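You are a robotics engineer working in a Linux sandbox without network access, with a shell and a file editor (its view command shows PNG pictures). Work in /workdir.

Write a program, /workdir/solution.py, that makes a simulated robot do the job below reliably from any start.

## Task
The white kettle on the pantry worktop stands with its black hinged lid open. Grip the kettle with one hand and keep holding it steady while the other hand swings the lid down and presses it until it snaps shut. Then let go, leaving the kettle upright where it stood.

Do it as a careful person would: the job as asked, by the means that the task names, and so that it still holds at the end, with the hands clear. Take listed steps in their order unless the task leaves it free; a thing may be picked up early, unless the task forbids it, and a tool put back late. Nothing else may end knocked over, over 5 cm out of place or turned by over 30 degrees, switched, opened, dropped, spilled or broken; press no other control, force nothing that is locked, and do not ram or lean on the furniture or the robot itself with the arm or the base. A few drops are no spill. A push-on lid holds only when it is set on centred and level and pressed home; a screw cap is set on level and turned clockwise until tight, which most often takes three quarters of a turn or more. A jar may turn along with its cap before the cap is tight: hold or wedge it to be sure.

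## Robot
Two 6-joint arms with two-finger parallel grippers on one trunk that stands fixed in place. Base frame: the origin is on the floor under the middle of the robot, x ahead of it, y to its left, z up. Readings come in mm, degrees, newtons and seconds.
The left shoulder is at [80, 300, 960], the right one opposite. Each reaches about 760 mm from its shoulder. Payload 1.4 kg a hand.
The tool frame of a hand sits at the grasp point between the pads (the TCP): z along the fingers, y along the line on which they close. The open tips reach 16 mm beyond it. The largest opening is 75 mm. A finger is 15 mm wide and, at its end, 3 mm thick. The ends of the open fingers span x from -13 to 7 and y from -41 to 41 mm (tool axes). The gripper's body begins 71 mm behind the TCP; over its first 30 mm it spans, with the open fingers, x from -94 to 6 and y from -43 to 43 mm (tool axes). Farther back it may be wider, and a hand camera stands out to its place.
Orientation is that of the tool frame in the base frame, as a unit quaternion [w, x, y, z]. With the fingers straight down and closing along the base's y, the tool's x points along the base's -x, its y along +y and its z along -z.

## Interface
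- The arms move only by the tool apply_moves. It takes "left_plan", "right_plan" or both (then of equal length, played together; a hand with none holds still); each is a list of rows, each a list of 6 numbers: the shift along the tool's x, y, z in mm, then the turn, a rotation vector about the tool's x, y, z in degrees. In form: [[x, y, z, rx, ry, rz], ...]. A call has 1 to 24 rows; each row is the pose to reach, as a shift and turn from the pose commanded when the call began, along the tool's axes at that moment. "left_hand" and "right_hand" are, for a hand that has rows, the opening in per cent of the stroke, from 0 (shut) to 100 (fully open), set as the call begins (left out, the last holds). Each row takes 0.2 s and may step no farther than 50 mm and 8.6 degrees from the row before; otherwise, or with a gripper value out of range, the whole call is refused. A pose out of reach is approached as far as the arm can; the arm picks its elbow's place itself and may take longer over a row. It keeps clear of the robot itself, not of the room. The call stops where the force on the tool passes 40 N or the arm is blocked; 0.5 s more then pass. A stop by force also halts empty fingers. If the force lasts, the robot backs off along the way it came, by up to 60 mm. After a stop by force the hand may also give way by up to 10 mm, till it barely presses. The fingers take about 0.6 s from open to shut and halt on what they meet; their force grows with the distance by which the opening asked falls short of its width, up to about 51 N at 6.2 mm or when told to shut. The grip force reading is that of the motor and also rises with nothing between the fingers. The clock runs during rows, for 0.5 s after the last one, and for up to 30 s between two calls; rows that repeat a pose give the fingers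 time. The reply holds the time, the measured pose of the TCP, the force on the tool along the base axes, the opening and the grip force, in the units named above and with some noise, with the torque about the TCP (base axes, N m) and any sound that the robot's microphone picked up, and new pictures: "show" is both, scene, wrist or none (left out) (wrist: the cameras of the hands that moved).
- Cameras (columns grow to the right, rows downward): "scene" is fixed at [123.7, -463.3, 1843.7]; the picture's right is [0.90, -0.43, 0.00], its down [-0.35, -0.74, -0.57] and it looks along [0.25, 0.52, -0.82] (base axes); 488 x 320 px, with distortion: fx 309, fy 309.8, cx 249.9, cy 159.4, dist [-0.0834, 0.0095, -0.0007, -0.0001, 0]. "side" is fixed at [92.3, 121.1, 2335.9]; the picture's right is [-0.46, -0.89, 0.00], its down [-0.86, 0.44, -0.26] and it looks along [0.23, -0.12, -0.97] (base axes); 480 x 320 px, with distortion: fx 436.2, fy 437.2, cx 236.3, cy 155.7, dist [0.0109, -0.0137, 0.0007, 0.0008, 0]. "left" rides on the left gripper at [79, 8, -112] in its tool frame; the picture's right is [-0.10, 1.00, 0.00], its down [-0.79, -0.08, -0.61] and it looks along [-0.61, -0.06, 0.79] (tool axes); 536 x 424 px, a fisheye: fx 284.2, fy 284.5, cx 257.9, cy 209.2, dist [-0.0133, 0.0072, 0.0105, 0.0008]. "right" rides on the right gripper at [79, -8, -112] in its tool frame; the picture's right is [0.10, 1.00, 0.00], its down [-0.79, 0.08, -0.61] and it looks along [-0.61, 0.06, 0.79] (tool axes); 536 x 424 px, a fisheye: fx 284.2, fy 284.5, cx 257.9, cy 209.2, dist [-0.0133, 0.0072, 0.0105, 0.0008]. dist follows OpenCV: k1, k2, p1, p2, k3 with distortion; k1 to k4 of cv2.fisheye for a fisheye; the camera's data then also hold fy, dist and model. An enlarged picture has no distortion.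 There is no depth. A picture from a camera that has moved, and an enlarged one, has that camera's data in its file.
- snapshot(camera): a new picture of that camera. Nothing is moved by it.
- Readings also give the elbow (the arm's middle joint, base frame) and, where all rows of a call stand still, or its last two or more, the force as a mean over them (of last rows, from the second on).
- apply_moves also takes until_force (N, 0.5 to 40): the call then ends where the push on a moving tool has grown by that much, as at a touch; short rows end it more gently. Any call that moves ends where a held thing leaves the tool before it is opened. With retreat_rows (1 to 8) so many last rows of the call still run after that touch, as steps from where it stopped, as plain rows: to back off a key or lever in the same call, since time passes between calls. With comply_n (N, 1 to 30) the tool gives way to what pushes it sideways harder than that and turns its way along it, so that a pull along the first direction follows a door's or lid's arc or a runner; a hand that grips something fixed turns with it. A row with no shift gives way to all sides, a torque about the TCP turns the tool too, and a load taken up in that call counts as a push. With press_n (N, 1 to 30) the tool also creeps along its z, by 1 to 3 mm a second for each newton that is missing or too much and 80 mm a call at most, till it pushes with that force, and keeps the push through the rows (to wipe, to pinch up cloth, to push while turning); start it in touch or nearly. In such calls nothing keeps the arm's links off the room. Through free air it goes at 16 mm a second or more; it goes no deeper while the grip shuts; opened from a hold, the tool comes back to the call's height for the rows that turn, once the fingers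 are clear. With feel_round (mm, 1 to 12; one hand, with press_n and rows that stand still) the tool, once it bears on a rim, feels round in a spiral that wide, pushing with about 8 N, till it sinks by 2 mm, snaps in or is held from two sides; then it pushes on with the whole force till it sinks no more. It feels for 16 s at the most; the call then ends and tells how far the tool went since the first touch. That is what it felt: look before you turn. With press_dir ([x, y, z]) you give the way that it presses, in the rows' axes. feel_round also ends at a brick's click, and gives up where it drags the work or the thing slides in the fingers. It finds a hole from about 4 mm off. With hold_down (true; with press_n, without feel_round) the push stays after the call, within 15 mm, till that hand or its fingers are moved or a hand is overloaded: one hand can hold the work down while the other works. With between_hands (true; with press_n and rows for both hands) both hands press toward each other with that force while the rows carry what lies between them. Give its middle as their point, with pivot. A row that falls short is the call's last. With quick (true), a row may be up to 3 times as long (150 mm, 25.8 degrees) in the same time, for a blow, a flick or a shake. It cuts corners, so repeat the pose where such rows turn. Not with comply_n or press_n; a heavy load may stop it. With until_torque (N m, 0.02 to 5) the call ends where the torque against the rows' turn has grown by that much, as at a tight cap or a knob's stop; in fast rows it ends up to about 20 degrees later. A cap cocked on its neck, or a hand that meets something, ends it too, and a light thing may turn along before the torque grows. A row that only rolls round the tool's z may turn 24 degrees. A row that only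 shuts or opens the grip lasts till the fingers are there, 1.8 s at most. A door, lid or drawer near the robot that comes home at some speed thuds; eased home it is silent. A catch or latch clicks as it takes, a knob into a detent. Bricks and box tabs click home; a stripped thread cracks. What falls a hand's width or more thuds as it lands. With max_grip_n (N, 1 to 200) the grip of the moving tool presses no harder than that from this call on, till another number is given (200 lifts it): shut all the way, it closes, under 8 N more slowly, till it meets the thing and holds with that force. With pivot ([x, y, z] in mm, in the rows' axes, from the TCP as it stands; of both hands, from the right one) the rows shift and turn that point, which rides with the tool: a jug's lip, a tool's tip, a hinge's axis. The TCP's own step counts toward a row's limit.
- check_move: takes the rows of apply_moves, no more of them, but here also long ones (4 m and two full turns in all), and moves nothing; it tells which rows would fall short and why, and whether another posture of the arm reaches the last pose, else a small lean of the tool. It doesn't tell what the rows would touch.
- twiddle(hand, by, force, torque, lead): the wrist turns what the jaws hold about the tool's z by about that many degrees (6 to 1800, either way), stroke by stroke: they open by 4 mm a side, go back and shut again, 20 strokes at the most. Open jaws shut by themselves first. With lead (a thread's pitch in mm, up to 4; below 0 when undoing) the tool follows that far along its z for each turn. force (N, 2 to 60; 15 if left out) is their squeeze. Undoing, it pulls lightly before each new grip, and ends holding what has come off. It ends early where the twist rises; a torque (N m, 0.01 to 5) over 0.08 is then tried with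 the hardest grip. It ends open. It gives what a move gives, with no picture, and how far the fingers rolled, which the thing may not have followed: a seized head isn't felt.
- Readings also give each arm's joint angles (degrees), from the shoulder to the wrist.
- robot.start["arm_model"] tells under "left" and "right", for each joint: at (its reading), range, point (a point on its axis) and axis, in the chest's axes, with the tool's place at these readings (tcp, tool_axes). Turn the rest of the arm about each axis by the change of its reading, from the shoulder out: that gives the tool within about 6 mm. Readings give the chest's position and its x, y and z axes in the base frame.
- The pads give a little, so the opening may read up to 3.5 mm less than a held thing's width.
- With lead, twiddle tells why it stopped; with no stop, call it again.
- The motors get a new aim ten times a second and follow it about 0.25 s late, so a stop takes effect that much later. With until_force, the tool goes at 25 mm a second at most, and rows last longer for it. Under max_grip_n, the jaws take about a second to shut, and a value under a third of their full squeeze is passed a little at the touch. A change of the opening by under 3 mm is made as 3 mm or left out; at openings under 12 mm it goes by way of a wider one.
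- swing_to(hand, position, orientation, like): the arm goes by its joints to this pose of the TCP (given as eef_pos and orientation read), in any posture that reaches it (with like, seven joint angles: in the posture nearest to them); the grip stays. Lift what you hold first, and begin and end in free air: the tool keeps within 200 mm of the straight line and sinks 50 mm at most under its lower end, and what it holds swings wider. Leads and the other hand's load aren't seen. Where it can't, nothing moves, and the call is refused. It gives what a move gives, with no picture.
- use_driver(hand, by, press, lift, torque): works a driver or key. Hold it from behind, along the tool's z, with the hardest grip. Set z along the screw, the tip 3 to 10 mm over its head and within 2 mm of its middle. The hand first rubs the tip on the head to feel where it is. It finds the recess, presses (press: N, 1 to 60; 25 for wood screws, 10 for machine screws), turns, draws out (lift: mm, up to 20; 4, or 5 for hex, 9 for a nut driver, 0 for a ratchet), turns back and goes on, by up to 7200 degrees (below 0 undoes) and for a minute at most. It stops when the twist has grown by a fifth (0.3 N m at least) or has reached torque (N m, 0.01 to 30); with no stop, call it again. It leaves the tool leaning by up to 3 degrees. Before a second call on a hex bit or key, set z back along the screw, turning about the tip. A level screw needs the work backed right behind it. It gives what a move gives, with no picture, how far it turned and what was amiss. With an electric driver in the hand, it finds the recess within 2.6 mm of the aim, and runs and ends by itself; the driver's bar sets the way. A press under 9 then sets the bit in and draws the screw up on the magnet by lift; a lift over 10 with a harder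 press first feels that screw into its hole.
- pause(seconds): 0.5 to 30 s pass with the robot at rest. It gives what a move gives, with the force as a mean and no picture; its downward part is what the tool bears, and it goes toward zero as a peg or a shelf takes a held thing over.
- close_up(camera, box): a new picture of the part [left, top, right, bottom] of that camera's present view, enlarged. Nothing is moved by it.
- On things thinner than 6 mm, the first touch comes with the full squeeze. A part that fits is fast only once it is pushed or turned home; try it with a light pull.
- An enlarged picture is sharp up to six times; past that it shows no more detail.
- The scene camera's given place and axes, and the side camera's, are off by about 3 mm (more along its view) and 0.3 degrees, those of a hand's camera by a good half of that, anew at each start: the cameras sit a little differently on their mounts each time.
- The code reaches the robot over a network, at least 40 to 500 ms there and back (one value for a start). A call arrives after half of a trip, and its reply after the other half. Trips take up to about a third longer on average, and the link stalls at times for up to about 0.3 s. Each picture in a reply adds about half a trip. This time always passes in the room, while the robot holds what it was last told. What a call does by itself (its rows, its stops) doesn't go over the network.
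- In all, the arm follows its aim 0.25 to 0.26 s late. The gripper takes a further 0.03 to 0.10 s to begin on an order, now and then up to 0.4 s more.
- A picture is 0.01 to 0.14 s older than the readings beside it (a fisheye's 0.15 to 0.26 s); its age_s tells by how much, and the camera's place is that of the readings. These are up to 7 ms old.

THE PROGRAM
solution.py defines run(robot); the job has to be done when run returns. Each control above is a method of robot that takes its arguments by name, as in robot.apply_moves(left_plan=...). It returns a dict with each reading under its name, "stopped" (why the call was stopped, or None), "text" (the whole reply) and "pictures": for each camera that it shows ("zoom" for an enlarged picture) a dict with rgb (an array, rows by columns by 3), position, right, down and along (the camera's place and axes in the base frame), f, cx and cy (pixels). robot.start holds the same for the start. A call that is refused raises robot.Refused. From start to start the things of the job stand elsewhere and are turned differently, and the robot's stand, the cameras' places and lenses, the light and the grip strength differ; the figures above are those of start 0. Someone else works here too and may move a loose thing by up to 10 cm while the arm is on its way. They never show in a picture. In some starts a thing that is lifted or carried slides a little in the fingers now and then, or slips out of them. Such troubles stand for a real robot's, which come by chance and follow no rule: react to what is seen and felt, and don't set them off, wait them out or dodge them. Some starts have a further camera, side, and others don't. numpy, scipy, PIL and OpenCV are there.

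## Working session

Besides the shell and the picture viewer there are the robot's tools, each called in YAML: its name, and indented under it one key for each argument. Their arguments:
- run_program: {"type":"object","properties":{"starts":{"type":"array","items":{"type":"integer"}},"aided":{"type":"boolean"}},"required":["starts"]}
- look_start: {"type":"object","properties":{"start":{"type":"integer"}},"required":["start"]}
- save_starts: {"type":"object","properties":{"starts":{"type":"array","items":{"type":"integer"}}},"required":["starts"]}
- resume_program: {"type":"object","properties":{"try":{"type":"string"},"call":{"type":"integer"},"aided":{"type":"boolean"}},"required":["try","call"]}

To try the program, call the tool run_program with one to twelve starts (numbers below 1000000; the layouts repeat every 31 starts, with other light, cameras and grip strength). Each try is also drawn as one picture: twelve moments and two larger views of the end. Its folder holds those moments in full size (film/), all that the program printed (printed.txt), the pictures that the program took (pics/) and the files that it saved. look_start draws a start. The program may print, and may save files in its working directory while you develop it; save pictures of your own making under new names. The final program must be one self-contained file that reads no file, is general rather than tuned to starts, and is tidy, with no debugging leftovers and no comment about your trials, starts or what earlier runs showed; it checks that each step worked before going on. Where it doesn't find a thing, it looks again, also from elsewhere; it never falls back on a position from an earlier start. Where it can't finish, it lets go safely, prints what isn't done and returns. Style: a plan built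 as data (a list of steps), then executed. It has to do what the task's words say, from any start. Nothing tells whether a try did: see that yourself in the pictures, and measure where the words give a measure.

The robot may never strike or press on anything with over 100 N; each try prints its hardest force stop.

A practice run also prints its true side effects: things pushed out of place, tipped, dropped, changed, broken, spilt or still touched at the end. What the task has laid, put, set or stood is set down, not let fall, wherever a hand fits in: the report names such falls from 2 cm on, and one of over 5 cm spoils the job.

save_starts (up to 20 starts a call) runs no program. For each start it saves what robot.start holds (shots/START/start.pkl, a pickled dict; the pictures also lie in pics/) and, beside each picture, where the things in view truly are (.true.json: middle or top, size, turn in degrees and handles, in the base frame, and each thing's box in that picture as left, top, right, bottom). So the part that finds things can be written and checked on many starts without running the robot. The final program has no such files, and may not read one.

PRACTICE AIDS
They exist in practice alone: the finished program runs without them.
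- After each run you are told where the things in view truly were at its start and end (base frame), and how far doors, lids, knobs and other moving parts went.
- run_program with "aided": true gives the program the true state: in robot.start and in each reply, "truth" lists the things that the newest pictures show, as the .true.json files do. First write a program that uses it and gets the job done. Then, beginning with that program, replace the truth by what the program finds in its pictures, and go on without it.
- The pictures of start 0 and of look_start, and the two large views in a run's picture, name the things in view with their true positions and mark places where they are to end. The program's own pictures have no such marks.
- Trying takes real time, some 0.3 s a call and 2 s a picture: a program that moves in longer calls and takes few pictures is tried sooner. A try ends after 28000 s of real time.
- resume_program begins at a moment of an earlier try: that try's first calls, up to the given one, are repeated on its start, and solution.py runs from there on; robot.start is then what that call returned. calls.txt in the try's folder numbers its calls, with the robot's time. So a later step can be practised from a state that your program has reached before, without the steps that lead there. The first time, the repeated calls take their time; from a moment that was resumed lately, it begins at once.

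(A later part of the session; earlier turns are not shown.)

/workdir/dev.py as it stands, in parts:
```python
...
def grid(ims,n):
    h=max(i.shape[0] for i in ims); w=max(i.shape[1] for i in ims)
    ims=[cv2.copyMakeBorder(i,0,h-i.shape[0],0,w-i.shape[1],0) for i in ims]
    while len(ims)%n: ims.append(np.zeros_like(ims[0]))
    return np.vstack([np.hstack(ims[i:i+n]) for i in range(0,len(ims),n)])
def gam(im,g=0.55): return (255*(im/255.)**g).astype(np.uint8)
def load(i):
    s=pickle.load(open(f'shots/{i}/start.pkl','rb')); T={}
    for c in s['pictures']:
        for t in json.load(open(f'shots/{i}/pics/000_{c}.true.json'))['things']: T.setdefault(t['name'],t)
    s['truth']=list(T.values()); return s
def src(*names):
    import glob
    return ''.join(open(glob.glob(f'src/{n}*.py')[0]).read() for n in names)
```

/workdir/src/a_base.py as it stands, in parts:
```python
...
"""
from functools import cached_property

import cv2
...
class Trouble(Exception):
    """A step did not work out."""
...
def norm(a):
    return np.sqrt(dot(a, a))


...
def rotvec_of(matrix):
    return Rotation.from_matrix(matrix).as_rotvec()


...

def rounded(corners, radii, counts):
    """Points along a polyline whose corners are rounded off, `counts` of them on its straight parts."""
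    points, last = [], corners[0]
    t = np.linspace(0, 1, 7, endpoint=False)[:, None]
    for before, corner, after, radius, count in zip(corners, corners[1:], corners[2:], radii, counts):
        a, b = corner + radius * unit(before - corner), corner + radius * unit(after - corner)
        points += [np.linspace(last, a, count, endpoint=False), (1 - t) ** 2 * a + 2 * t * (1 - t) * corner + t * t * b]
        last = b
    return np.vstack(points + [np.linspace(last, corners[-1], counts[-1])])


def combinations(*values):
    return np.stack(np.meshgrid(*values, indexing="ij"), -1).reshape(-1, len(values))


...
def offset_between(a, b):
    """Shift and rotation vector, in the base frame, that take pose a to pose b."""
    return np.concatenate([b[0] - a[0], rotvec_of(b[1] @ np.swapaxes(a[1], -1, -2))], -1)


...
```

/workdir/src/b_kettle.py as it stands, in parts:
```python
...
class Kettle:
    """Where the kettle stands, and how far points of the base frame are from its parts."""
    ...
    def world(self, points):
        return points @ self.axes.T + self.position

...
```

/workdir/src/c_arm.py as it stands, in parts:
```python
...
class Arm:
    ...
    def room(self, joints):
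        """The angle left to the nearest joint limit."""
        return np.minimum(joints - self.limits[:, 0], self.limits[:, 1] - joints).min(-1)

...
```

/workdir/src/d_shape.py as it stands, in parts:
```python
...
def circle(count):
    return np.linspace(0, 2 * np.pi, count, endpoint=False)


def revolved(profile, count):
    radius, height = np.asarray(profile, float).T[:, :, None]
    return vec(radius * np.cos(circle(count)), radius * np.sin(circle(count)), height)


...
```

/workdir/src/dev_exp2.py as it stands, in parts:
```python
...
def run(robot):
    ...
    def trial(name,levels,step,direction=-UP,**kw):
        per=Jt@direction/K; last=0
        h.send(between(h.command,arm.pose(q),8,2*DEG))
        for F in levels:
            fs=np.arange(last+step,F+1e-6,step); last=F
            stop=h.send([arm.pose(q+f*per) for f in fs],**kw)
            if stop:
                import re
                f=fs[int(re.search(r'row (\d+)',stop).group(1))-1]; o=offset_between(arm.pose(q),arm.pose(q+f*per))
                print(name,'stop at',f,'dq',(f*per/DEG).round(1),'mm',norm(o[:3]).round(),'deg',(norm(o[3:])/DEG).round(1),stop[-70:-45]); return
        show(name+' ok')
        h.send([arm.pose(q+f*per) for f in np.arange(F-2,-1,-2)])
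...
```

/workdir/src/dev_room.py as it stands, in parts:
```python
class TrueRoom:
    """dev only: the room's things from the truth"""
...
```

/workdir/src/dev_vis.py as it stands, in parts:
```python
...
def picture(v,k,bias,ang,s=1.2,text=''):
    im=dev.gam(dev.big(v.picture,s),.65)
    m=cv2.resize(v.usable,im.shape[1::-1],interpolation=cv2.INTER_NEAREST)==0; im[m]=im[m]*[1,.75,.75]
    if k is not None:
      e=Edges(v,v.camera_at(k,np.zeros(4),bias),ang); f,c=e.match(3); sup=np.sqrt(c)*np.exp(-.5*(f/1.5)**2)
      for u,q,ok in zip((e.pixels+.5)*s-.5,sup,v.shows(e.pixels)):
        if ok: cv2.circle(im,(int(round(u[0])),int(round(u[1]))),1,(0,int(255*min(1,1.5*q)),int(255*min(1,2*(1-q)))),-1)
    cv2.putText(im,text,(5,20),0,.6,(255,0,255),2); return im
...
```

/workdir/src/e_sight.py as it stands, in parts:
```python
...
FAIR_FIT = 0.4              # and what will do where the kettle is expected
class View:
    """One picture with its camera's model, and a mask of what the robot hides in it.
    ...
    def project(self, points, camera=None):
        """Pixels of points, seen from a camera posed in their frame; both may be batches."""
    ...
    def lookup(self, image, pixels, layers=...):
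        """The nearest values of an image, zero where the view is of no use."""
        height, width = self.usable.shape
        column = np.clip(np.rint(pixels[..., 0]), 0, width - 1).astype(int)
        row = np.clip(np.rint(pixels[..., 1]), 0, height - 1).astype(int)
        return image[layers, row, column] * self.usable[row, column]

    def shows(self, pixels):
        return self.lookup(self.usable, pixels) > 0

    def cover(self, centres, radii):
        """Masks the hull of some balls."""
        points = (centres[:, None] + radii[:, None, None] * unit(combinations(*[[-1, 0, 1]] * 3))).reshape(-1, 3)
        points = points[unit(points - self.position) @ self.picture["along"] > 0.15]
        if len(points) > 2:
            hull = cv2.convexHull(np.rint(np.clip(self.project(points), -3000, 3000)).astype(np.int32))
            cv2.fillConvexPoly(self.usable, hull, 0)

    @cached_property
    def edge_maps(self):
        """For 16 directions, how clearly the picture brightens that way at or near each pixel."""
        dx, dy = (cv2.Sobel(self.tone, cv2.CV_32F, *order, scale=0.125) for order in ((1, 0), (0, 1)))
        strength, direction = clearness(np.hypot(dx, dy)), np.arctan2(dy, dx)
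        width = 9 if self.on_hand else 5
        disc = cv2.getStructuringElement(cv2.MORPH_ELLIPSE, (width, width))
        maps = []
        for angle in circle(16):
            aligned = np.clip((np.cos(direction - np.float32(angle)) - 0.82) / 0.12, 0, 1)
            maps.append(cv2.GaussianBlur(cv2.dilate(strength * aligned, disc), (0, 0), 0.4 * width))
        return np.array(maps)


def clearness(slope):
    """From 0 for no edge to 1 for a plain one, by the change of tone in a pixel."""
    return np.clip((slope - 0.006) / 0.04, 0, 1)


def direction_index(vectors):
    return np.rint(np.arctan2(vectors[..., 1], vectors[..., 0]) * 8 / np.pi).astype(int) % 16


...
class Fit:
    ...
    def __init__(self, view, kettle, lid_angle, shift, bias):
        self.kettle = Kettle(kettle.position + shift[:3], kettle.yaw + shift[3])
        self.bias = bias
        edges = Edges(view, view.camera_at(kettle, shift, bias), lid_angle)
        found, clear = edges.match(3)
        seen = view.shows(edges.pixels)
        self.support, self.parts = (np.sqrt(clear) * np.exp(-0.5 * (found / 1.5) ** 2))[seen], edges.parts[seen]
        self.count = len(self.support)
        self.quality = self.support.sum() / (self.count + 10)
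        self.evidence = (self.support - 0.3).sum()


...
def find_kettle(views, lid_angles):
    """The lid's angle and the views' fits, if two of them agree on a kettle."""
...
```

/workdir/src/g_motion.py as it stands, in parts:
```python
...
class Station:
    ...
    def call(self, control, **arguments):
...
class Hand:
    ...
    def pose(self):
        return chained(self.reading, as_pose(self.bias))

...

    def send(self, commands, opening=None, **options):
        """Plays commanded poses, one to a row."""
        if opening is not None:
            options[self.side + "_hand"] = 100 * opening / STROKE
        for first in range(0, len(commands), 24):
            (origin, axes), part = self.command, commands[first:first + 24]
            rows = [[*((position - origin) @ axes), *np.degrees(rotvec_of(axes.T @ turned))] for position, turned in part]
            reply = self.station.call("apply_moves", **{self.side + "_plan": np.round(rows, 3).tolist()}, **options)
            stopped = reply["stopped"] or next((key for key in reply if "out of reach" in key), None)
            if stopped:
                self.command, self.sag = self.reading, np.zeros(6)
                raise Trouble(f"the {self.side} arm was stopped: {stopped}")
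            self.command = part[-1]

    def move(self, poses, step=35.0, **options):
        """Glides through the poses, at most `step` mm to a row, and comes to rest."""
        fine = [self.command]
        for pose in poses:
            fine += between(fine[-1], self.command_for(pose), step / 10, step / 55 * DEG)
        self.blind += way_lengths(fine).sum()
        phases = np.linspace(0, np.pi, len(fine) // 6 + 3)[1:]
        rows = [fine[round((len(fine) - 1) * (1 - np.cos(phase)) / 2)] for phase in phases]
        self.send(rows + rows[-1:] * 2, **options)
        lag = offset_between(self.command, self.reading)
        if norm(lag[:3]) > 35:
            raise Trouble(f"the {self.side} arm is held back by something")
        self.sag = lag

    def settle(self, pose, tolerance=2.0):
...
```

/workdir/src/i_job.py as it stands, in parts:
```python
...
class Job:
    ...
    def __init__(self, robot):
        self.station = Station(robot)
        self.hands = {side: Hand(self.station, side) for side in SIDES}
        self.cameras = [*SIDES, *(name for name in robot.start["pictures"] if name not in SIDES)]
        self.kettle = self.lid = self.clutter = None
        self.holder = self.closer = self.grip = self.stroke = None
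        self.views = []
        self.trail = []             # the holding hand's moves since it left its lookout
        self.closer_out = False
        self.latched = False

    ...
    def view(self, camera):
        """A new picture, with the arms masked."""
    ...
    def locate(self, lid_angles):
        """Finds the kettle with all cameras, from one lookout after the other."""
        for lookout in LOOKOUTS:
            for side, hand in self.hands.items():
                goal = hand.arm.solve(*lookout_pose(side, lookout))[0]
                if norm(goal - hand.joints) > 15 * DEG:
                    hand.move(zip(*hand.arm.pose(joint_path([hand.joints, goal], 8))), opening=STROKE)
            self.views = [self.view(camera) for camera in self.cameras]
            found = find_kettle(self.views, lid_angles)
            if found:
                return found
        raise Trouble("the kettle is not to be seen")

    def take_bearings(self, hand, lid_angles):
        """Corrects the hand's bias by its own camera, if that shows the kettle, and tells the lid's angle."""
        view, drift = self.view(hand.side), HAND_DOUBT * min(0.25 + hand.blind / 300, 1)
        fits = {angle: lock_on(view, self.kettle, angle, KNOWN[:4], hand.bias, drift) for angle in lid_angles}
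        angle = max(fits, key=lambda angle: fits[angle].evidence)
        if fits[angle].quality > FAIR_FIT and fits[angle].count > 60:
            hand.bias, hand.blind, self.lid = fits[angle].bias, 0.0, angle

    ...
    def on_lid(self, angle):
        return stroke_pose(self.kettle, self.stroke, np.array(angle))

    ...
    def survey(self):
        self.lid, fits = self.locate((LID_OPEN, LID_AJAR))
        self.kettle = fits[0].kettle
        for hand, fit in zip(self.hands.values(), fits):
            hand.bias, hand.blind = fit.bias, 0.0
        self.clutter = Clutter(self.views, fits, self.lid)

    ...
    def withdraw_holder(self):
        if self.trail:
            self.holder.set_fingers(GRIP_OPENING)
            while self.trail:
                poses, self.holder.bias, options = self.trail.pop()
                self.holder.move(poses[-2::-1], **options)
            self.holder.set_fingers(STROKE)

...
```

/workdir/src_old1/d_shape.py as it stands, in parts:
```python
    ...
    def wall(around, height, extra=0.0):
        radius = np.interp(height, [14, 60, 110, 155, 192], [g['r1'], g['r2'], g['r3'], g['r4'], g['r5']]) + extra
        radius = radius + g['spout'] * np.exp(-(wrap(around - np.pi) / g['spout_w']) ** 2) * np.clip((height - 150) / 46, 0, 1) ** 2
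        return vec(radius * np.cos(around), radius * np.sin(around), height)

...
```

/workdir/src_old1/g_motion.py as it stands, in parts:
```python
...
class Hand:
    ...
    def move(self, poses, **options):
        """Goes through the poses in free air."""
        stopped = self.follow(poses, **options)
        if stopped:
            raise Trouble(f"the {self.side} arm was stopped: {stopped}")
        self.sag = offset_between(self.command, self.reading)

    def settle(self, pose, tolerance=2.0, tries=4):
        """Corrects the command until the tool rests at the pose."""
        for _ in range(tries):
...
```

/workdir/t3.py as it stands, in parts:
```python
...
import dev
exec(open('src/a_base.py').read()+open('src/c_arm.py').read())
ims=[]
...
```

resume_program:
  try: "runs/014_start28"
  call: 124

```text
start 28: the program ran to its end; ended at 280 s after 10 calls; force stops 0; side effects: none; picture: runs/015_start28/film.png
truly, at the start (base frame, mm): kettle middle [586.0, -20.0, 1008.0], turned 25.0 degrees; kettle lid middle [605.0, -10.0, 1166.0], turned to 81.9 degrees (shut 0.0, open 82.0); mug middle [598.0, -260.0, 957.0], turned -72.0 degrees; bread roll middle [598.0, 240.0, 933.0]; teaspoon middle [578.0, -430.0, 917.0], turned 10.0 degrees; side plate middle [598.0, 480.0, 920.0], turned 0.0 degrees; kettle switch middle [648.0, -97.0, 932.0], turned to -0.0 degrees (shut 0.0, open 14.0); sandwich press switch middle [747.0, 240.0, 938.0], turned to -7.0 degrees (shut -7.0, open 7.0); pantry unit cupboard door middle [527.0, -178.0, 515.0], turned to 0.0 degrees (shut 0.0, open 94.0); coffee machine switch middle [793.0, -398.0, 928.0], turned to -7.0 degrees (shut -7.0, open 7.0); snack cupboard second door middle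 [507.0, 380.0, 480.0], turned to 0.0 degrees (shut 0.0, open 92.0); mug middle [651.0, 670.0, 957.0], turned 0.0 degrees
truly, at the end (base frame, mm): kettle middle [590.0, -19.0, 1008.0], turned 23.0 degrees; kettle lid middle [609.0, -10.0, 1166.0], turned to 81.8 degrees (shut 0.0, open 82.0); kettle switch middle [650.0, -99.0, 932.0], turned to 0.0 degrees (shut 0.0, open 14.0); kettle base middle [898.0, -32.0, 921.0], turned -90.0 degrees; sandwich press switch middle [747.0, 240.0, 938.0], turned to -7.0 degrees (shut -7.0, open 7.0); bread roll middle [598.0, 240.0, 933.0]; mug middle [598.0, -260.0, 957.0], turned -72.0 degrees; coffee jug middle [848.0, -340.0, 1016.0], turned -180.0 degrees; sandwich press plate middle [861.0, 350.0, 1003.0], turned to -0.0 degrees (shut 0.0, open 100.0); sandwich press middle [884.0, 350.0, 944.0], turned -90.0 degrees; kettle base cord middle [1052.0, -130.0, 945.0]; sandwich press plug middle [1088.0, 145.0, 1080.0], turned -90.0 degrees; sandwich press cord middle [1059.0, 174.0, 949.0]; coffee machine switch middle [793.0, -398.0, 928.0], turned to -7.0 degrees (shut -7.0, open 7.0); coffee machine middle [910.0, -340.0, 1057.0], turned -90.0 degrees; kettle base plug middle [1088.0, -170.0, 1080.0], turned -90.0 degrees
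truly, parts that move: kettle lid turns from 0 (shut) to 82 (open) degrees: 81.9 at the start, 81.8 to 81.9 on the way, 81.8 at the end; kettle switch turns from 0 (shut) to 14 (open) degrees: -0 at the start, -0 to -0 on the way, 0 at the end; sandwich press switch turns from -7 (shut) to 7 (open) degrees: -7 at the start, -7 to -7 on the way, -7 at the end; pantry unit cupboard door turns from 0 (shut) to 94 (open) degrees: 0 at the start, 0 to 0 on the way, 0 at the end; coffee machine switch turns from -7 (shut) to 7 (open) degrees: -7 at the start, -7 to -7 on the way, -7 at the end; snack cupboard second door turns from 0 (shut) to 92 (open) degrees: 0 at the start, 0 to 0 on the way, 0 at the end; sandwich press plate turns from 0 (shut) to 100 (open) degrees: -0 at the start, -0 to -0 on the way, -0 at the end
[0, 0, 0, 0, 0, 0] every row is in reach
[0, 0, -5, 0, 0, 0] every row is in reach
[0, 10, 0, 0, 0, 0] every row is in reach
[0, -10, 0, 0, 0, 0] every row is in reach
[0, -20, 0, 0, 0, 0] every row is in reach
[0, 0, 0, 4, 0, 0] every row is in reach
[0, 0, 0, -4, 0, 0] every row is in reach
{} 275.4 [663.7, 2.3, 1059.3] [13.5, 60.7, 0.0, 46.7, -28.6, 28.2, 5.5] ["left joints allow a turn about the tool's z of: [120.0, -30.0]"]
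{'left_hand': 69} 277.8 [663.8, 2.8, 1059.6] [13.5, 60.7, 0.0, 46.6, -28.6, 28.1, 5.4] ["left joints allow a turn about the tool's z of: [120.0, -40.0]"]
{} 279.5 [663.7, 2.8, 1059.6] [13.5, 60.7, 0.0, 46.6, -28.6, 28.1, 5.4] ["left joints allow a turn about the tool's z of: [120.0, -40.0]"]
```

```bash
cd /workdir && export OMP_NUM_THREADS=1 OPENBLAS_NUM_THREADS=1 && python3 - <<'EOF'
p='src/a_base.py'; s=open(p).read()
s=s.replace("from functools import cached_property\n","import re\nfrom functools import cached_property\n").replace("0)\n\n\n\ndef rounded","0)\n\n\ndef rounded")
open(p,'w').write(s)
p='src/g_motion.py'; s=open(p).read()
a=s.index('    def send('); b=s.index('    def move(')
s=s[:a]+'''    def give_up(self, reason):
        self.command, self.sag = self.reading, np.zeros(6)
        raise Trouble(f"the {self.side} arm was stopped ({reason})")

    def send(self, commands, opening=None, **options):
        """Plays commanded poses, one to a row, passing over one or two that fall short."""
        if opening is not None:
            options[self.side + "_hand"] = 100 * opening / STROKE
        shortfalls = 0
        while commands:
            origin, axes = self.command
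            rows = [[*((position - origin) @ axes), *np.degrees(rotvec_of(axes.T @ turned))]
                    for position, turned in commands[:24]]
            reply = self.station.call("apply_moves", **{self.side + "_plan": np.round(rows, 3).tolist()}, **options)
            short = re.search(r"out of reach.*?row (\\d+)", reply["text"])
            shortfalls += bool(short)
            if reply["stopped"] or shortfalls > 2:
                self.give_up(reply["stopped"] or "out of reach")
            played = int(short[1]) if short else len(rows)
            self.command, commands = commands[played - 1], commands[played:]

'''+s[b:]
s=s.replace('''        lag = offset_between(self.command, self.reading)
        if norm(lag[:3]) > 35:
            raise Trouble(f"the {self.side} arm is held back by something")
        self.sag = lag
''','''        self.sag = offset_between(self.command, self.reading)
        if norm(self.sag[:3]) > 35:
            self.give_up("it trails far behind its command")
''')
open(p,'w').write(s)
p='src/i_job.py'; s=open(p).read()
s=s.replace("if fits[angle].quality > FAIR_FIT and fits[angle].count > 60:","if fits[angle].quality > FAIR_FIT and fits[angle].evidence > 14:")
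s=s.replace('''                poses, self.holder.bias, options = self.trail.pop()
                self.holder.move(poses[-2::-1], **options)
''','''                poses, self.holder.bias, options = self.trail[-1]
                nearest = np.argmin([norm(position - self.holder.pose[0]) for position, _ in poses])
                self.holder.move(poses[max(nearest - 1, 0)::-1], **options)
                self.trail.pop()
''')
open(p,'w').write(s)
EOF
cat > src/h_clutter.py <<'EOF'


# ---------------------------------------------------------------- the things round the kettle

def striking(view):
    """The pixels that are coloured or black, as neither the worktop nor the wall is."""
    rgb = cv2.GaussianBlur(view.picture["rgb"].astype(np.float32), (0, 0), 1.0) + 4
    grey = rgb.mean(2)
    white = np.percentile(grey[view.usable > 0], 97)
    middling = (view.usable > 0) & (grey > 0.25 * white) & (rgb.max(2) < 245)
    rgb /= np.median((rgb / grey[..., None])[middling], axis=0)
    coloured = (rgb.max(2) - rgb.min(2)) / (rgb.max(2) + 0.1 * white) > 0.27
    return coloured, grey < 0.19 * white
EOF
cat > t18.py <<'EOF'
from dev import *
import sys,glob
exec(src('a_','b_','c_','d_','e_','f_','h_','dev_room','dev_vis'))
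def survey(run,n=0):
    D=pickle.load(open(glob.glob(f'runs/{run}/log.pkl')[0],'rb')); S=D['surveys'][n]; V=[]
    for pic,mount,us in S['views']:
        v=View(pic,mount); v.usable=us.copy(); V.append(v)
    return D,S,V
if __name__=='__main__':
  ims=[]
  for run in sys.argv[1:]:
    D,S,V=survey(run)
    for v in V:
        c,b=striking(v); im=gam(v.picture['rgb'][:,:,::-1].copy(),.7)
        im[c]=im[c]*.5+[127,0,127]; im[b&~c]=im[b&~c]*.5+[0,127,0]; im[v.usable==0]//=3
        ims.append(cv2.resize(im[:300] if v.on_hand else im,(440,270),interpolation=cv2.INTER_AREA))
  cv2.imwrite('pics/a.png',grid(ims,4))
EOF
python3 t18.py 014_start0 014_start17 014_start12 014_start21
```

```text
(no output)
```

View /workdir/pics/a.png

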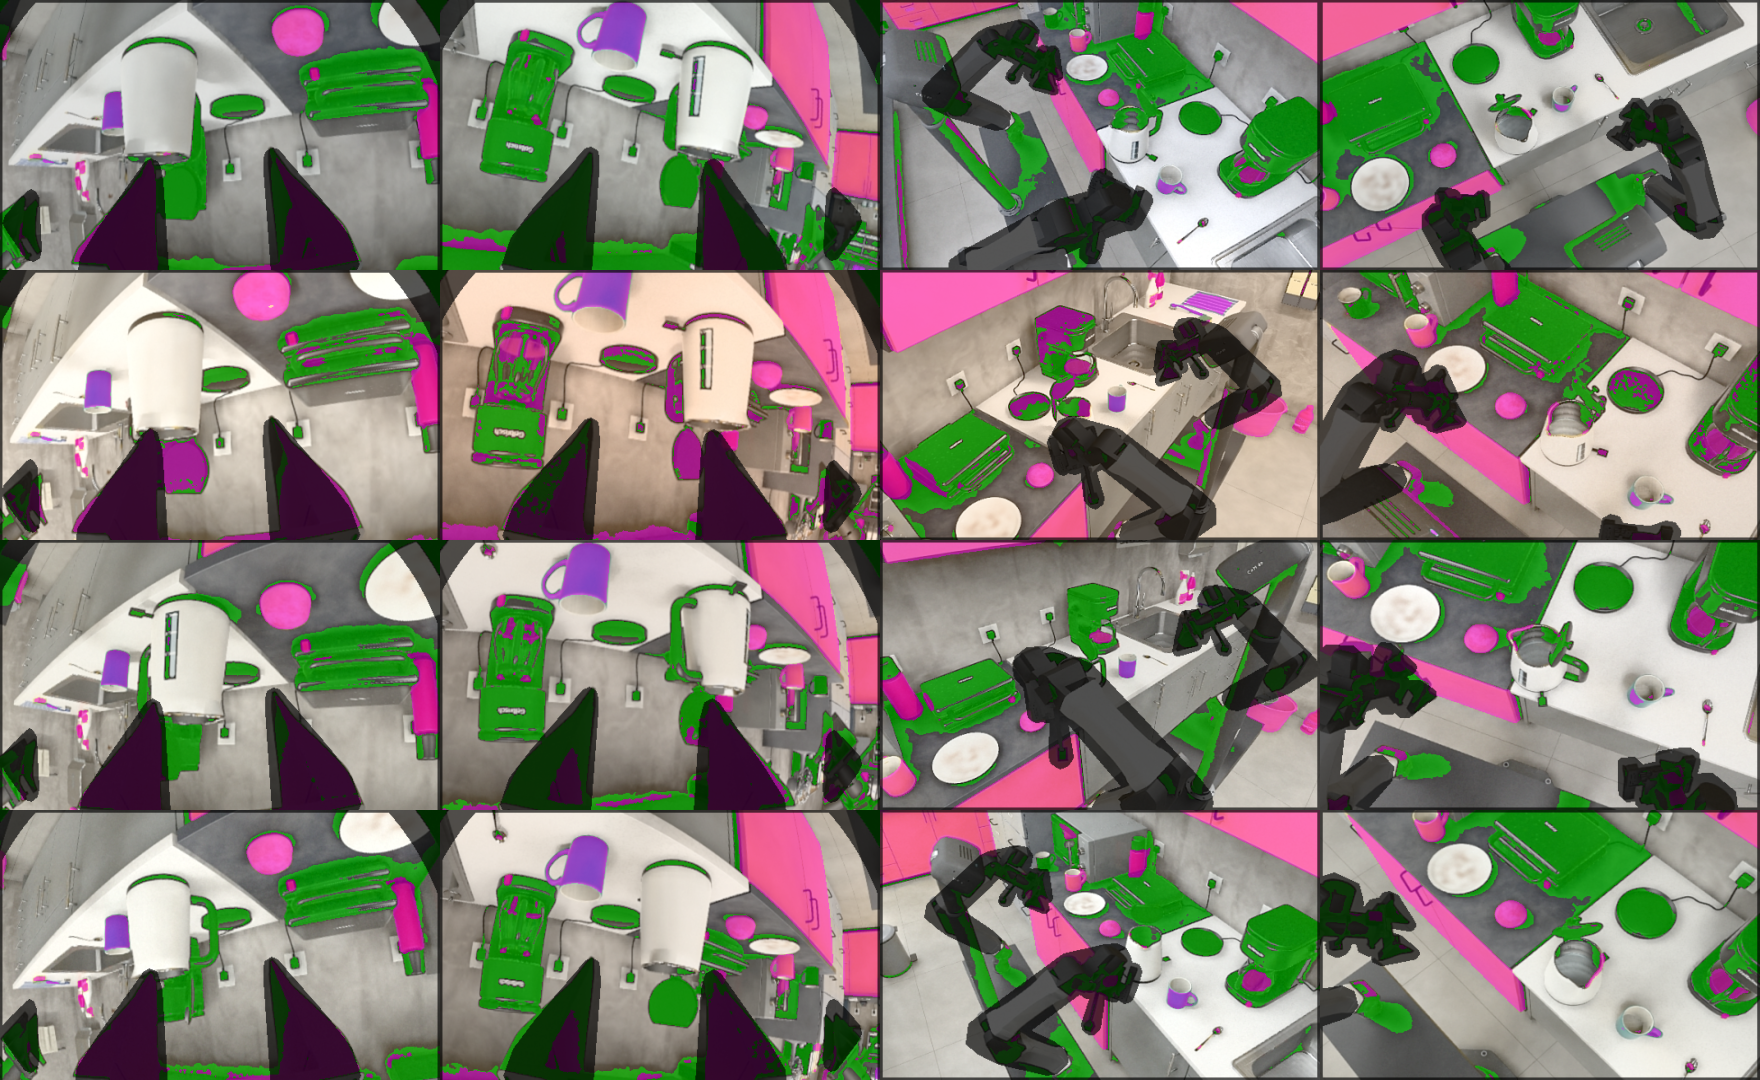

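```bash
cd /workdir && export OMP_NUM_THREADS=1 OPENBLAS_NUM_THREADS=1 && cat > src/h_clutter.py <<'EOF'


# ---------------------------------------------------------------- the things round the kettle

SURROUNDINGS = np.array([[280, -520, WORKTOP + 10], [920, 520, WORKTOP + 400]])
CELL = 10.0


def disc(radius):
    return cv2.getStructuringElement(cv2.MORPH_ELLIPSE, (2 * round(radius) + 1,) * 2)


def things_and_background(view, kettle, lid_angle, bias):
    """Masks of what is coloured or black, and of wide plain areas such as worktop and wall."""
    camera = view.camera(bias)
    open_view = view.usable.copy()
    for part, (points, normals) in SURFACES.items():
        points = (points + 7 * normals).reshape(-1, 3)
        if part == "body":
            points = np.vstack([points, *revolved([[86, -3], [78, 204]], 24)])
        points = kettle.on_lid(points, lid_angle) if part in ("lid", "knob") else kettle.world(points)
        cv2.fillConvexPoly(open_view, cv2.convexHull(np.rint(view.project(points, camera)).astype(np.int32)), 0)

    rgb = cv2.GaussianBlur(view.picture["rgb"].astype(np.float32), (0, 0), 1.0) + 4
    grey = rgb.mean(2)
    white = np.percentile(grey[open_view > 0], 97)
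    middling = (open_view > 0) & (grey > 0.25 * white) & (rgb.max(2) < 245)
    rgb /= np.median((rgb / grey[..., None])[middling], axis=0)
    coloured = (rgb.max(2) - rgb.min(2)) / (rgb.max(2) + 0.1 * white) > 0.27
    striking = (coloured | (grey < 0.17 * white)) * open_view
    slope = np.hypot(*(cv2.Sobel(view.tone, cv2.CV_32F, *order, scale=0.125) for order in ((1, 0), (0, 1))))
    busy = striking | (slope > 0.025) * open_view
    millimetre = view.focal[0] / norm(kettle.position - view.position)
    return (cv2.morphologyEx(striking, cv2.MORPH_OPEN, disc(3 * millimetre)),
            cv2.morphologyEx(1 - busy, cv2.MORPH_OPEN, disc(36 * millimetre)) * open_view)


class Clutter:
    """What else stands on the worktop, as cells in which the hands' cameras see something.

    Where any camera sees plain background through a cell, that cell and all above it are free.
    """

    def __init__(self, views, fits, lid_angle):
        spans = [np.arange(low, high, CELL) for low, high in SURROUNDINGS.T]
        cells = combinations(*spans)
        filled, free = np.zeros((2, *map(len, spans)), bool)
        for view, fit in zip(views, fits):
            if view.on_hand or fit.quality > FAIR_FIT:
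                pixels = view.project(cells, view.camera(fit.bias)).reshape(*free.shape, 2)
                things, background = things_and_background(view, fit.kettle, lid_angle, fit.bias)
                filled |= (view.lookup(things, pixels) > 0) & view.on_hand
                free |= view.lookup(background, pixels) > 0
        filled &= (fits[0].kettle.distance(cells, lid_angle) > 20).reshape(free.shape)
        filled = ndimage.maximum_filter1d(filled, 3, axis=2, origin=1) & ~np.logical_or.accumulate(free, axis=2)
        self.filled = filled
        self.distances = CELL * ndimage.distance_transform_edt(~filled) if filled.any() else np.full(free.shape, 1e3)

    def distance(self, points):
        inside = np.clip(points, SURROUNDINGS[0], SURROUNDINGS[1] - CELL)
        cells = np.moveaxis((inside - SURROUNDINGS[0]) / CELL, -1, 0)
        return np.hypot(ndimage.map_coordinates(self.distances, cells, order=1, mode="nearest"), norm(points - inside))
EOF
cat > t19.py <<'EOF'
from t18 import *
import types,time
def clutter(run,side=True):
    D,S,V=survey(run); k=Kettle(*S['k'])
    fits=[types.SimpleNamespace(kettle=k,bias=b,quality=q) for b,q in zip(S['biases'],S['q'])]
    n=4 if side else 3
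    return D,k,Clutter(V[:n],fits[:n],S['lid']),V,fits
def hmap(C,room,k,text):
    h=(C.filled*np.arange(1,C.filled.shape[2]+1)).max(2)*CELL
    im=cv2.applyColorMap(np.uint8(np.clip(h/250*255,0,255)),cv2.COLORMAP_TURBO); im[h==0]=255
    im=cv2.resize(im[::-1,::-1],None,fx=4,fy=4,interpolation=cv2.INTER_NEAREST)
    px=lambda x,y:(int((SURROUNDINGS[1,1]-5-y)*.4),int((SURROUNDINGS[1,0]-5-x)*.4))
    for lo,hi in room.boxes.values(): cv2.rectangle(im,px(*(lo+room.o)[:2]),px(*(hi+room.o)[:2]),(0,0,0),1)
    for x,y,r,z in room.cyl.values(): cv2.circle(im,px(x+room.o[0],y+room.o[1]),int(r*.4),(0,0,0),1)
    cv2.circle(im,px(*k.position[:2]),31,(255,0,255),1); cv2.line(im,px(*k.position[:2]),px(*k.world(np.array([140.,0,0]))[:2]),(255,0,255),2)
    cv2.putText(im,text,(170,250),0,.6,(0,0,0),2); return cv2.copyMakeBorder(im,1,1,1,1,0)
if __name__=='__main__':
    ims=[]
    for run in sys.argv[2:]:
        D,k,C,V,fits=clutter('01[34]_start'+run,sys.argv[1]=='s'); ims.append(hmap(C,TrueRoom(load(int(run))['truth']),k,run))
    cv2.imwrite('pics/a.png',grid(ims,4))
EOF
time python3 t19.py n 0 8 17 28 6 21 1 2 12 24 5 15
```

```text
real	0m4.357s
user	0m3.945s
sys	0m0.376s
```

View /workdir/pics/a.png

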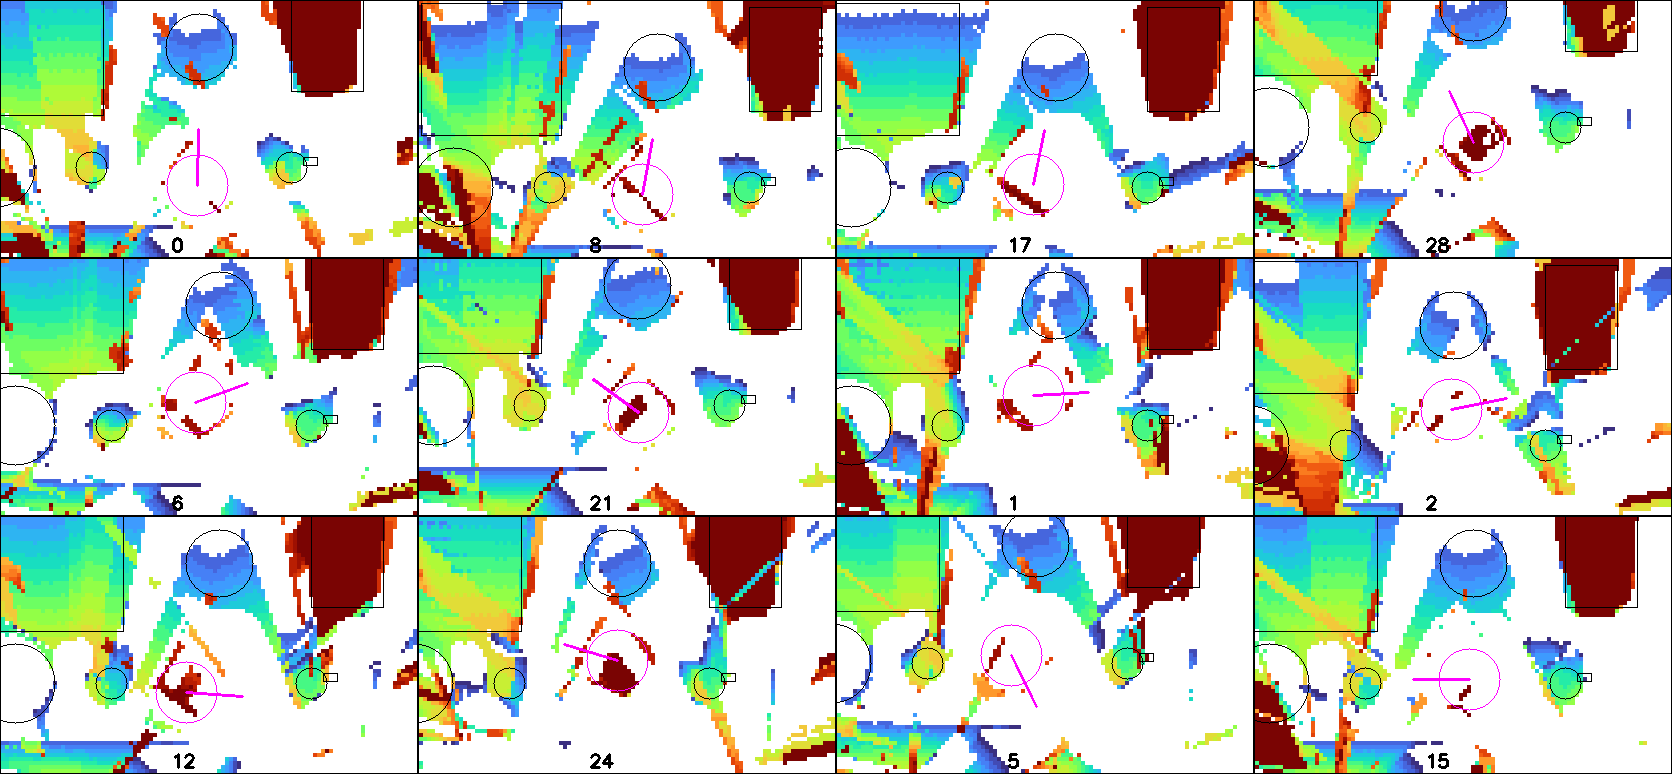

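```bash
cd /workdir && export OMP_NUM_THREADS=1 OPENBLAS_NUM_THREADS=1 && cat > src/h_clutter.py <<'EOF'


# ---------------------------------------------------------------- the things round the kettle

SURROUNDINGS = np.array([[280, -520, WORKTOP + 8], [920, 520, WORKTOP + 408]])
CELL = 10.0


def disc(radius):
    return cv2.getStructuringElement(cv2.MORPH_ELLIPSE, (2 * round(radius) + 1,) * 2)


def front_edge(fits):
    """The x of the worktop's edge: the plainest long line at its height in front of the kettle."""
    xs, ys = np.arange(SURROUNDINGS[0, 0], fits[0].kettle.position[0] - 50, 3), np.arange(-500, 501, 10)
    points = combinations(xs, ys, [WORKTOP])
    scores = np.zeros(len(points))
    for fit in fits:
        pixels, aside = (fit.view.project(points + step, fit.camera) for step in (0, [0, 1, 0]))
        normals = (aside - pixels)[:, ::-1] * [1, -1]
        scores += np.max([fit.view.lookup(fit.view.edge_maps, pixels, direction_index(s * normals)) for s in (1, -1)], 0)
    return xs[np.argmax(scores.reshape(len(xs), -1).sum(1))]


def segment(fit, lid_angle):
    """Masks of a view: what neither robot nor kettle hides, what of that is coloured, what is black,
    and what is a wide plain area such as worktop or wall."""
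    view, kettle = fit.view, fit.kettle
    seen = view.usable.copy()
    for part, (points, normals) in SURFACES.items():
        points = revolved([[87, -3], [79, 204]], 24) if part == "body" else points + 7 * normals
        points = kettle.on_lid(points, lid_angle) if part in ("lid", "knob") else kettle.world(points)
        cv2.fillConvexPoly(seen, cv2.convexHull(view.project(points.reshape(-1, 3), fit.camera).astype(np.int32)), 0)

    rgb = cv2.GaussianBlur(view.picture["rgb"].astype(np.float32), (0, 0), 1.0) + 4
    grey = rgb.mean(2)
    white = np.percentile(grey[seen > 0], 97)
    rgb /= np.median((rgb / grey[..., None])[(grey > 0.25 * white) & (rgb.max(2) < 245)], axis=0)
    coloured = ((rgb.max(2) - rgb.min(2)) / (rgb.max(2) + 0.1 * white) > 0.27) * seen
    black = (grey < np.where(coloured, 0.28, 0.17) * white) * seen
    plain = 1 - (coloured | black | (norm(view.slopes) > 0.025) * seen)
    millimetre = view.focal[0] / norm(kettle.position - view.position)
    coloured, black = (cv2.morphologyEx(mask, cv2.MORPH_OPEN, disc(3 * millimetre)) for mask in (coloured, black))
    return seen, coloured, black, cv2.morphologyEx(plain, cv2.MORPH_OPEN, disc(36 * millimetre)) * seen


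class Clutter:
    """What else stands on the worktop, as columns of cells.

    A column rises as far as a hand's camera sees it in the same colour as its foot, and ends
    where any camera sees plain background through it.
    """

    def __init__(self, fits, lid_angle):
        fits = [fit for fit in fits if fit.view.on_hand or fit.quality > FAIR_FIT]
        spans = [np.arange(low, high, CELL) for low, high in SURROUNDINGS.T]
        filled, free = np.zeros((2, *map(len, spans)), bool)
        for fit in fits:
            pixels = fit.view.project(combinations(*spans), fit.camera).reshape(*free.shape, 2)
            seen, coloured, black, plain = (fit.view.lookup(mask, pixels) > 0 for mask in segment(fit, lid_angle))
            free |= plain
            for thing in (coloured, black) if fit.view.on_hand else ():
                ended = ndimage.minimum_filter1d(seen & ~thing, 4, axis=2, origin=1)
                ended[..., 0] = View(fit.view.picture).shows(pixels[..., 0, :]) & ~thing[..., 0]
                standing = thing & ~np.logical_or.accumulate(ended, axis=2)
                filled |= np.logical_or.accumulate(standing[..., ::-1], axis=2)[..., ::-1]
        filled = ndimage.maximum_filter1d(filled, 3, axis=2, origin=1) & ~np.logical_or.accumulate(free, axis=2)
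        filled[spans[0] < front_edge(fits)] = False
        filled = ndimage.binary_opening(filled, np.ones((2, 2, 1)))
        self.filled = filled
        self.distances = CELL * ndimage.distance_transform_edt(~filled) if filled.any() else np.full(free.shape, 1e3)

    def distance(self, points):
        inside = np.clip(points, SURROUNDINGS[0], SURROUNDINGS[1] - CELL)
        cells = np.moveaxis((inside - SURROUNDINGS[0]) / CELL, -1, 0)
        return np.hypot(ndimage.map_coordinates(self.distances, cells, order=1, mode="nearest"), norm(points - inside))
EOF
python3 - <<'EOF'
p='src/e_sight.py'; s=open(p).read()
s=s.replace('''    @cached_property
    def edge_maps(self):
        """For 16 directions, how clearly the picture brightens that way at or near each pixel."""
        dx, dy = (cv2.Sobel(self.tone, cv2.CV_32F, *order, scale=0.125) for order in ((1, 0), (0, 1)))
        strength, direction = clearness(np.hypot(dx, dy)), np.arctan2(dy, dx)
        width = 9 if self.on_hand else 5
        disc = cv2.getStructuringElement(cv2.MORPH_ELLIPSE, (width, width))
        maps = []
        for angle in circle(16):
            aligned = np.clip((np.cos(direction - np.float32(angle)) - 0.82) / 0.12, 0, 1)
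            maps.append(cv2.GaussianBlur(cv2.dilate(strength * aligned, disc), (0, 0), 0.4 * width))
        return np.array(maps)

''','''    @cached_property
    def slopes(self):
        return np.dstack([cv2.Sobel(self.tone, cv2.CV_32F, *order, scale=0.125) for order in ((1, 0), (0, 1))])

    @cached_property
    def edge_maps(self):
        """For 16 directions, how clearly the picture brightens that way at or near each pixel."""
        strength, direction = clearness(norm(self.slopes)), np.arctan2(self.slopes[..., 1], self.slopes[..., 0])
        radius = 4 if self.on_hand else 2
        maps = []
        for angle in circle(16):
            aligned = np.clip((np.cos(direction - np.float32(angle)) - 0.82) / 0.12, 0, 1)
            maps.append(cv2.GaussianBlur(cv2.dilate(strength * aligned, disc(radius)), (0, 0), 0.8 * radius + 0.4))
        return np.array(maps)


def disc(radius):
    return cv2.getStructuringElement(cv2.MORPH_ELLIPSE, (2 * round(radius) + 1,) * 2)

''')
s=s.replace("        self.bias = bias\n","        self.view, self.bias, self.camera = view, bias, view.camera(bias)\n")
open(p,'w').write(s)
p='src/h_clutter.py'; s=open(p).read()
s=s.replace('''def disc(radius):
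    return cv2.getStructuringElement(cv2.MORPH_ELLIPSE, (2 * round(radius) + 1,) * 2)


''','')
open(p,'w').write(s)
p='src/i_job.py'; s=open(p).read()
s=s.replace("Clutter(self.views, fits, self.lid)","Clutter(fits, self.lid)").replace("        self.views = []\n","")
s=s.replace('''            self.views = [self.view(camera) for camera in self.cameras]
            found = find_kettle(self.views, lid_angles)
''','''            found = find_kettle([self.view(camera) for camera in self.cameras], lid_angles)
''')
open(p,'w').write(s)
p='t19.py'; s=open(p).read()
s=s.replace("fits=[types.SimpleNamespace(kettle=k,bias=b,quality=q) for b,q in zip(S['biases'],S['q'])]","fits=[types.SimpleNamespace(kettle=k,bias=b,quality=q,view=v,camera=v.camera(b)) for b,q,v in zip(S['biases'],S['q'],V)]").replace("Clutter(V[:n],fits[:n],","Clutter(fits[:n],")
s=s.replace("ims.append(hmap(C,TrueRoom(load(int(run))['truth']),k,run))","room=TrueRoom(load(int(run))['truth']); ims.append(hmap(C,room,k,f'{run} edge{front_edge(fits[:3])-room.o[0]:.0f}'))")
open(p,'w').write(s)
EOF
time python3 t19.py n 0 8 17 28 6 21 1 2 12 24 5 15
```

```text
real	0m5.071s
user	0m4.751s
sys	0m0.297s
```

View /workdir/pics/a.png

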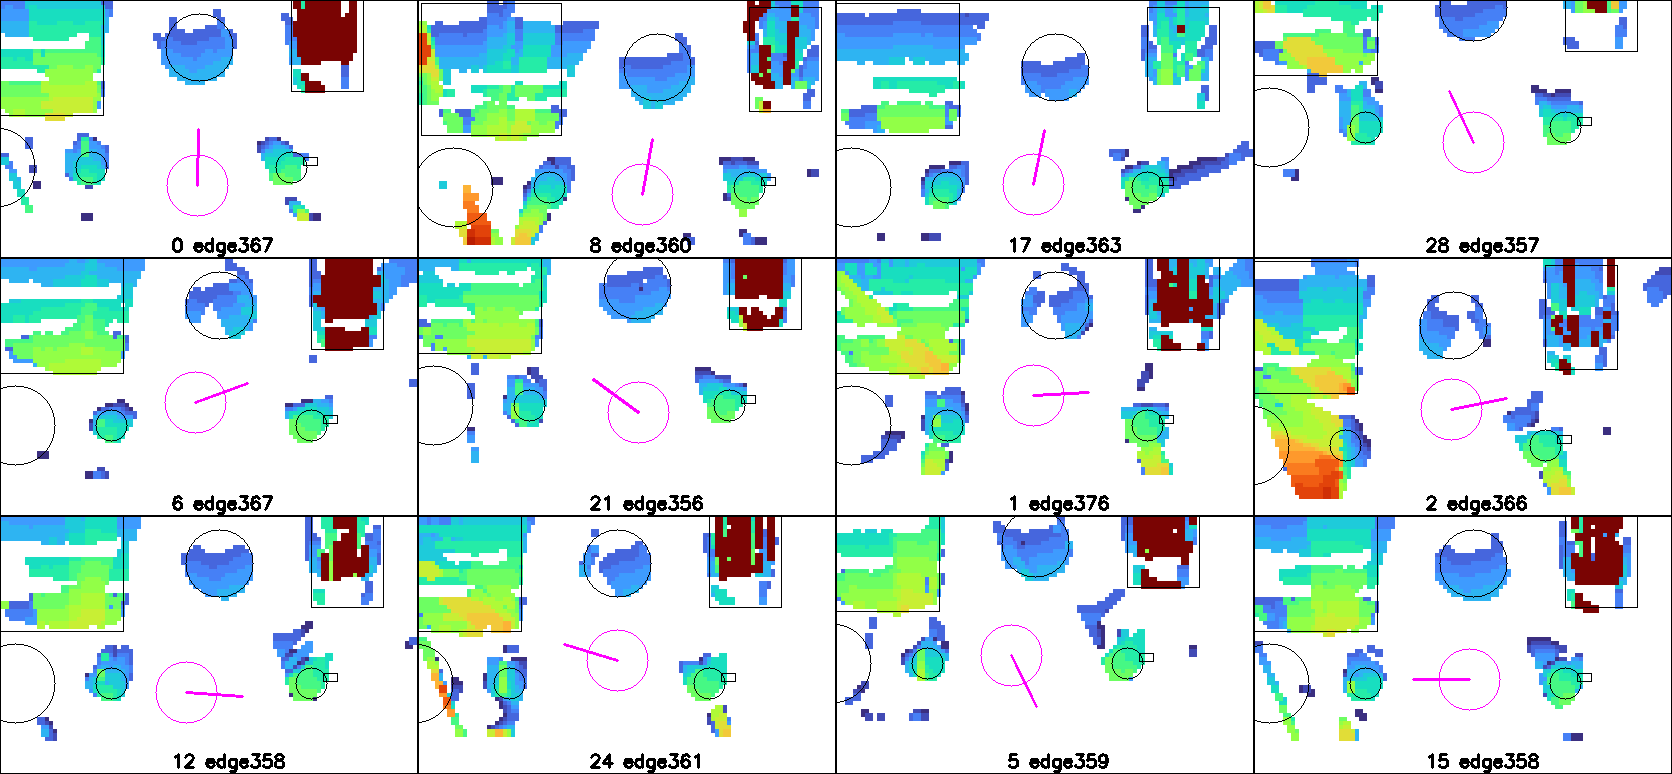

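```bash
cd /workdir && export OMP_NUM_THREADS=1 OPENBLAS_NUM_THREADS=1 && cat > t20.py <<'EOF'
from t19 import *
ims=[]
for a in sys.argv[1:]:
    run,idx=a.split(':')
    D,k,C,V,fits=clutter('0[12]*_start'+run if '_' not in run else run,True)
    for i in map(int,idx):
        f=fits[i]; v=f.view; seen,c,b,p=(m>0 for m in segment(f,LID_OPEN)); raw=v.picture['rgb'][:,:,::-1].copy(); im=gam(raw,.7)
        g=raw.mean(2); print(a,i,'white',np.percentile(g[seen],97),'pcts',np.percentile(g[seen],[2,5,10,20,50]).round())
        im[c]=im[c]*.5+[127,0,127]; im[b]=im[b]*.5+[0,127,0]; im[p]=im[p]*.7+[76,30,0]; im[~seen]//=3
        ims.append(np.vstack([raw[:230],im[:230]]) if v.on_hand else im)
cv2.imwrite('pics/a.png',grid(ims,3))
EOF
sed -i "s/glob.glob(f'runs\/{run}\/log.pkl')\[0\]/sorted(glob.glob(f'runs\/{run}\/log.pkl'))[-1]/" t18.py; python3 t20.py 2:0 8:0 17:1
```

```text
2:0 0 white 225.0 pcts [  7.  12.  18.  48. 114.]
8:0 0 white 235.0 pcts [  9.  14.  21.  46. 108.]
17:1 1 white 218.33333333333334 pcts [ 16.  21.  26.  44. 105.]
```

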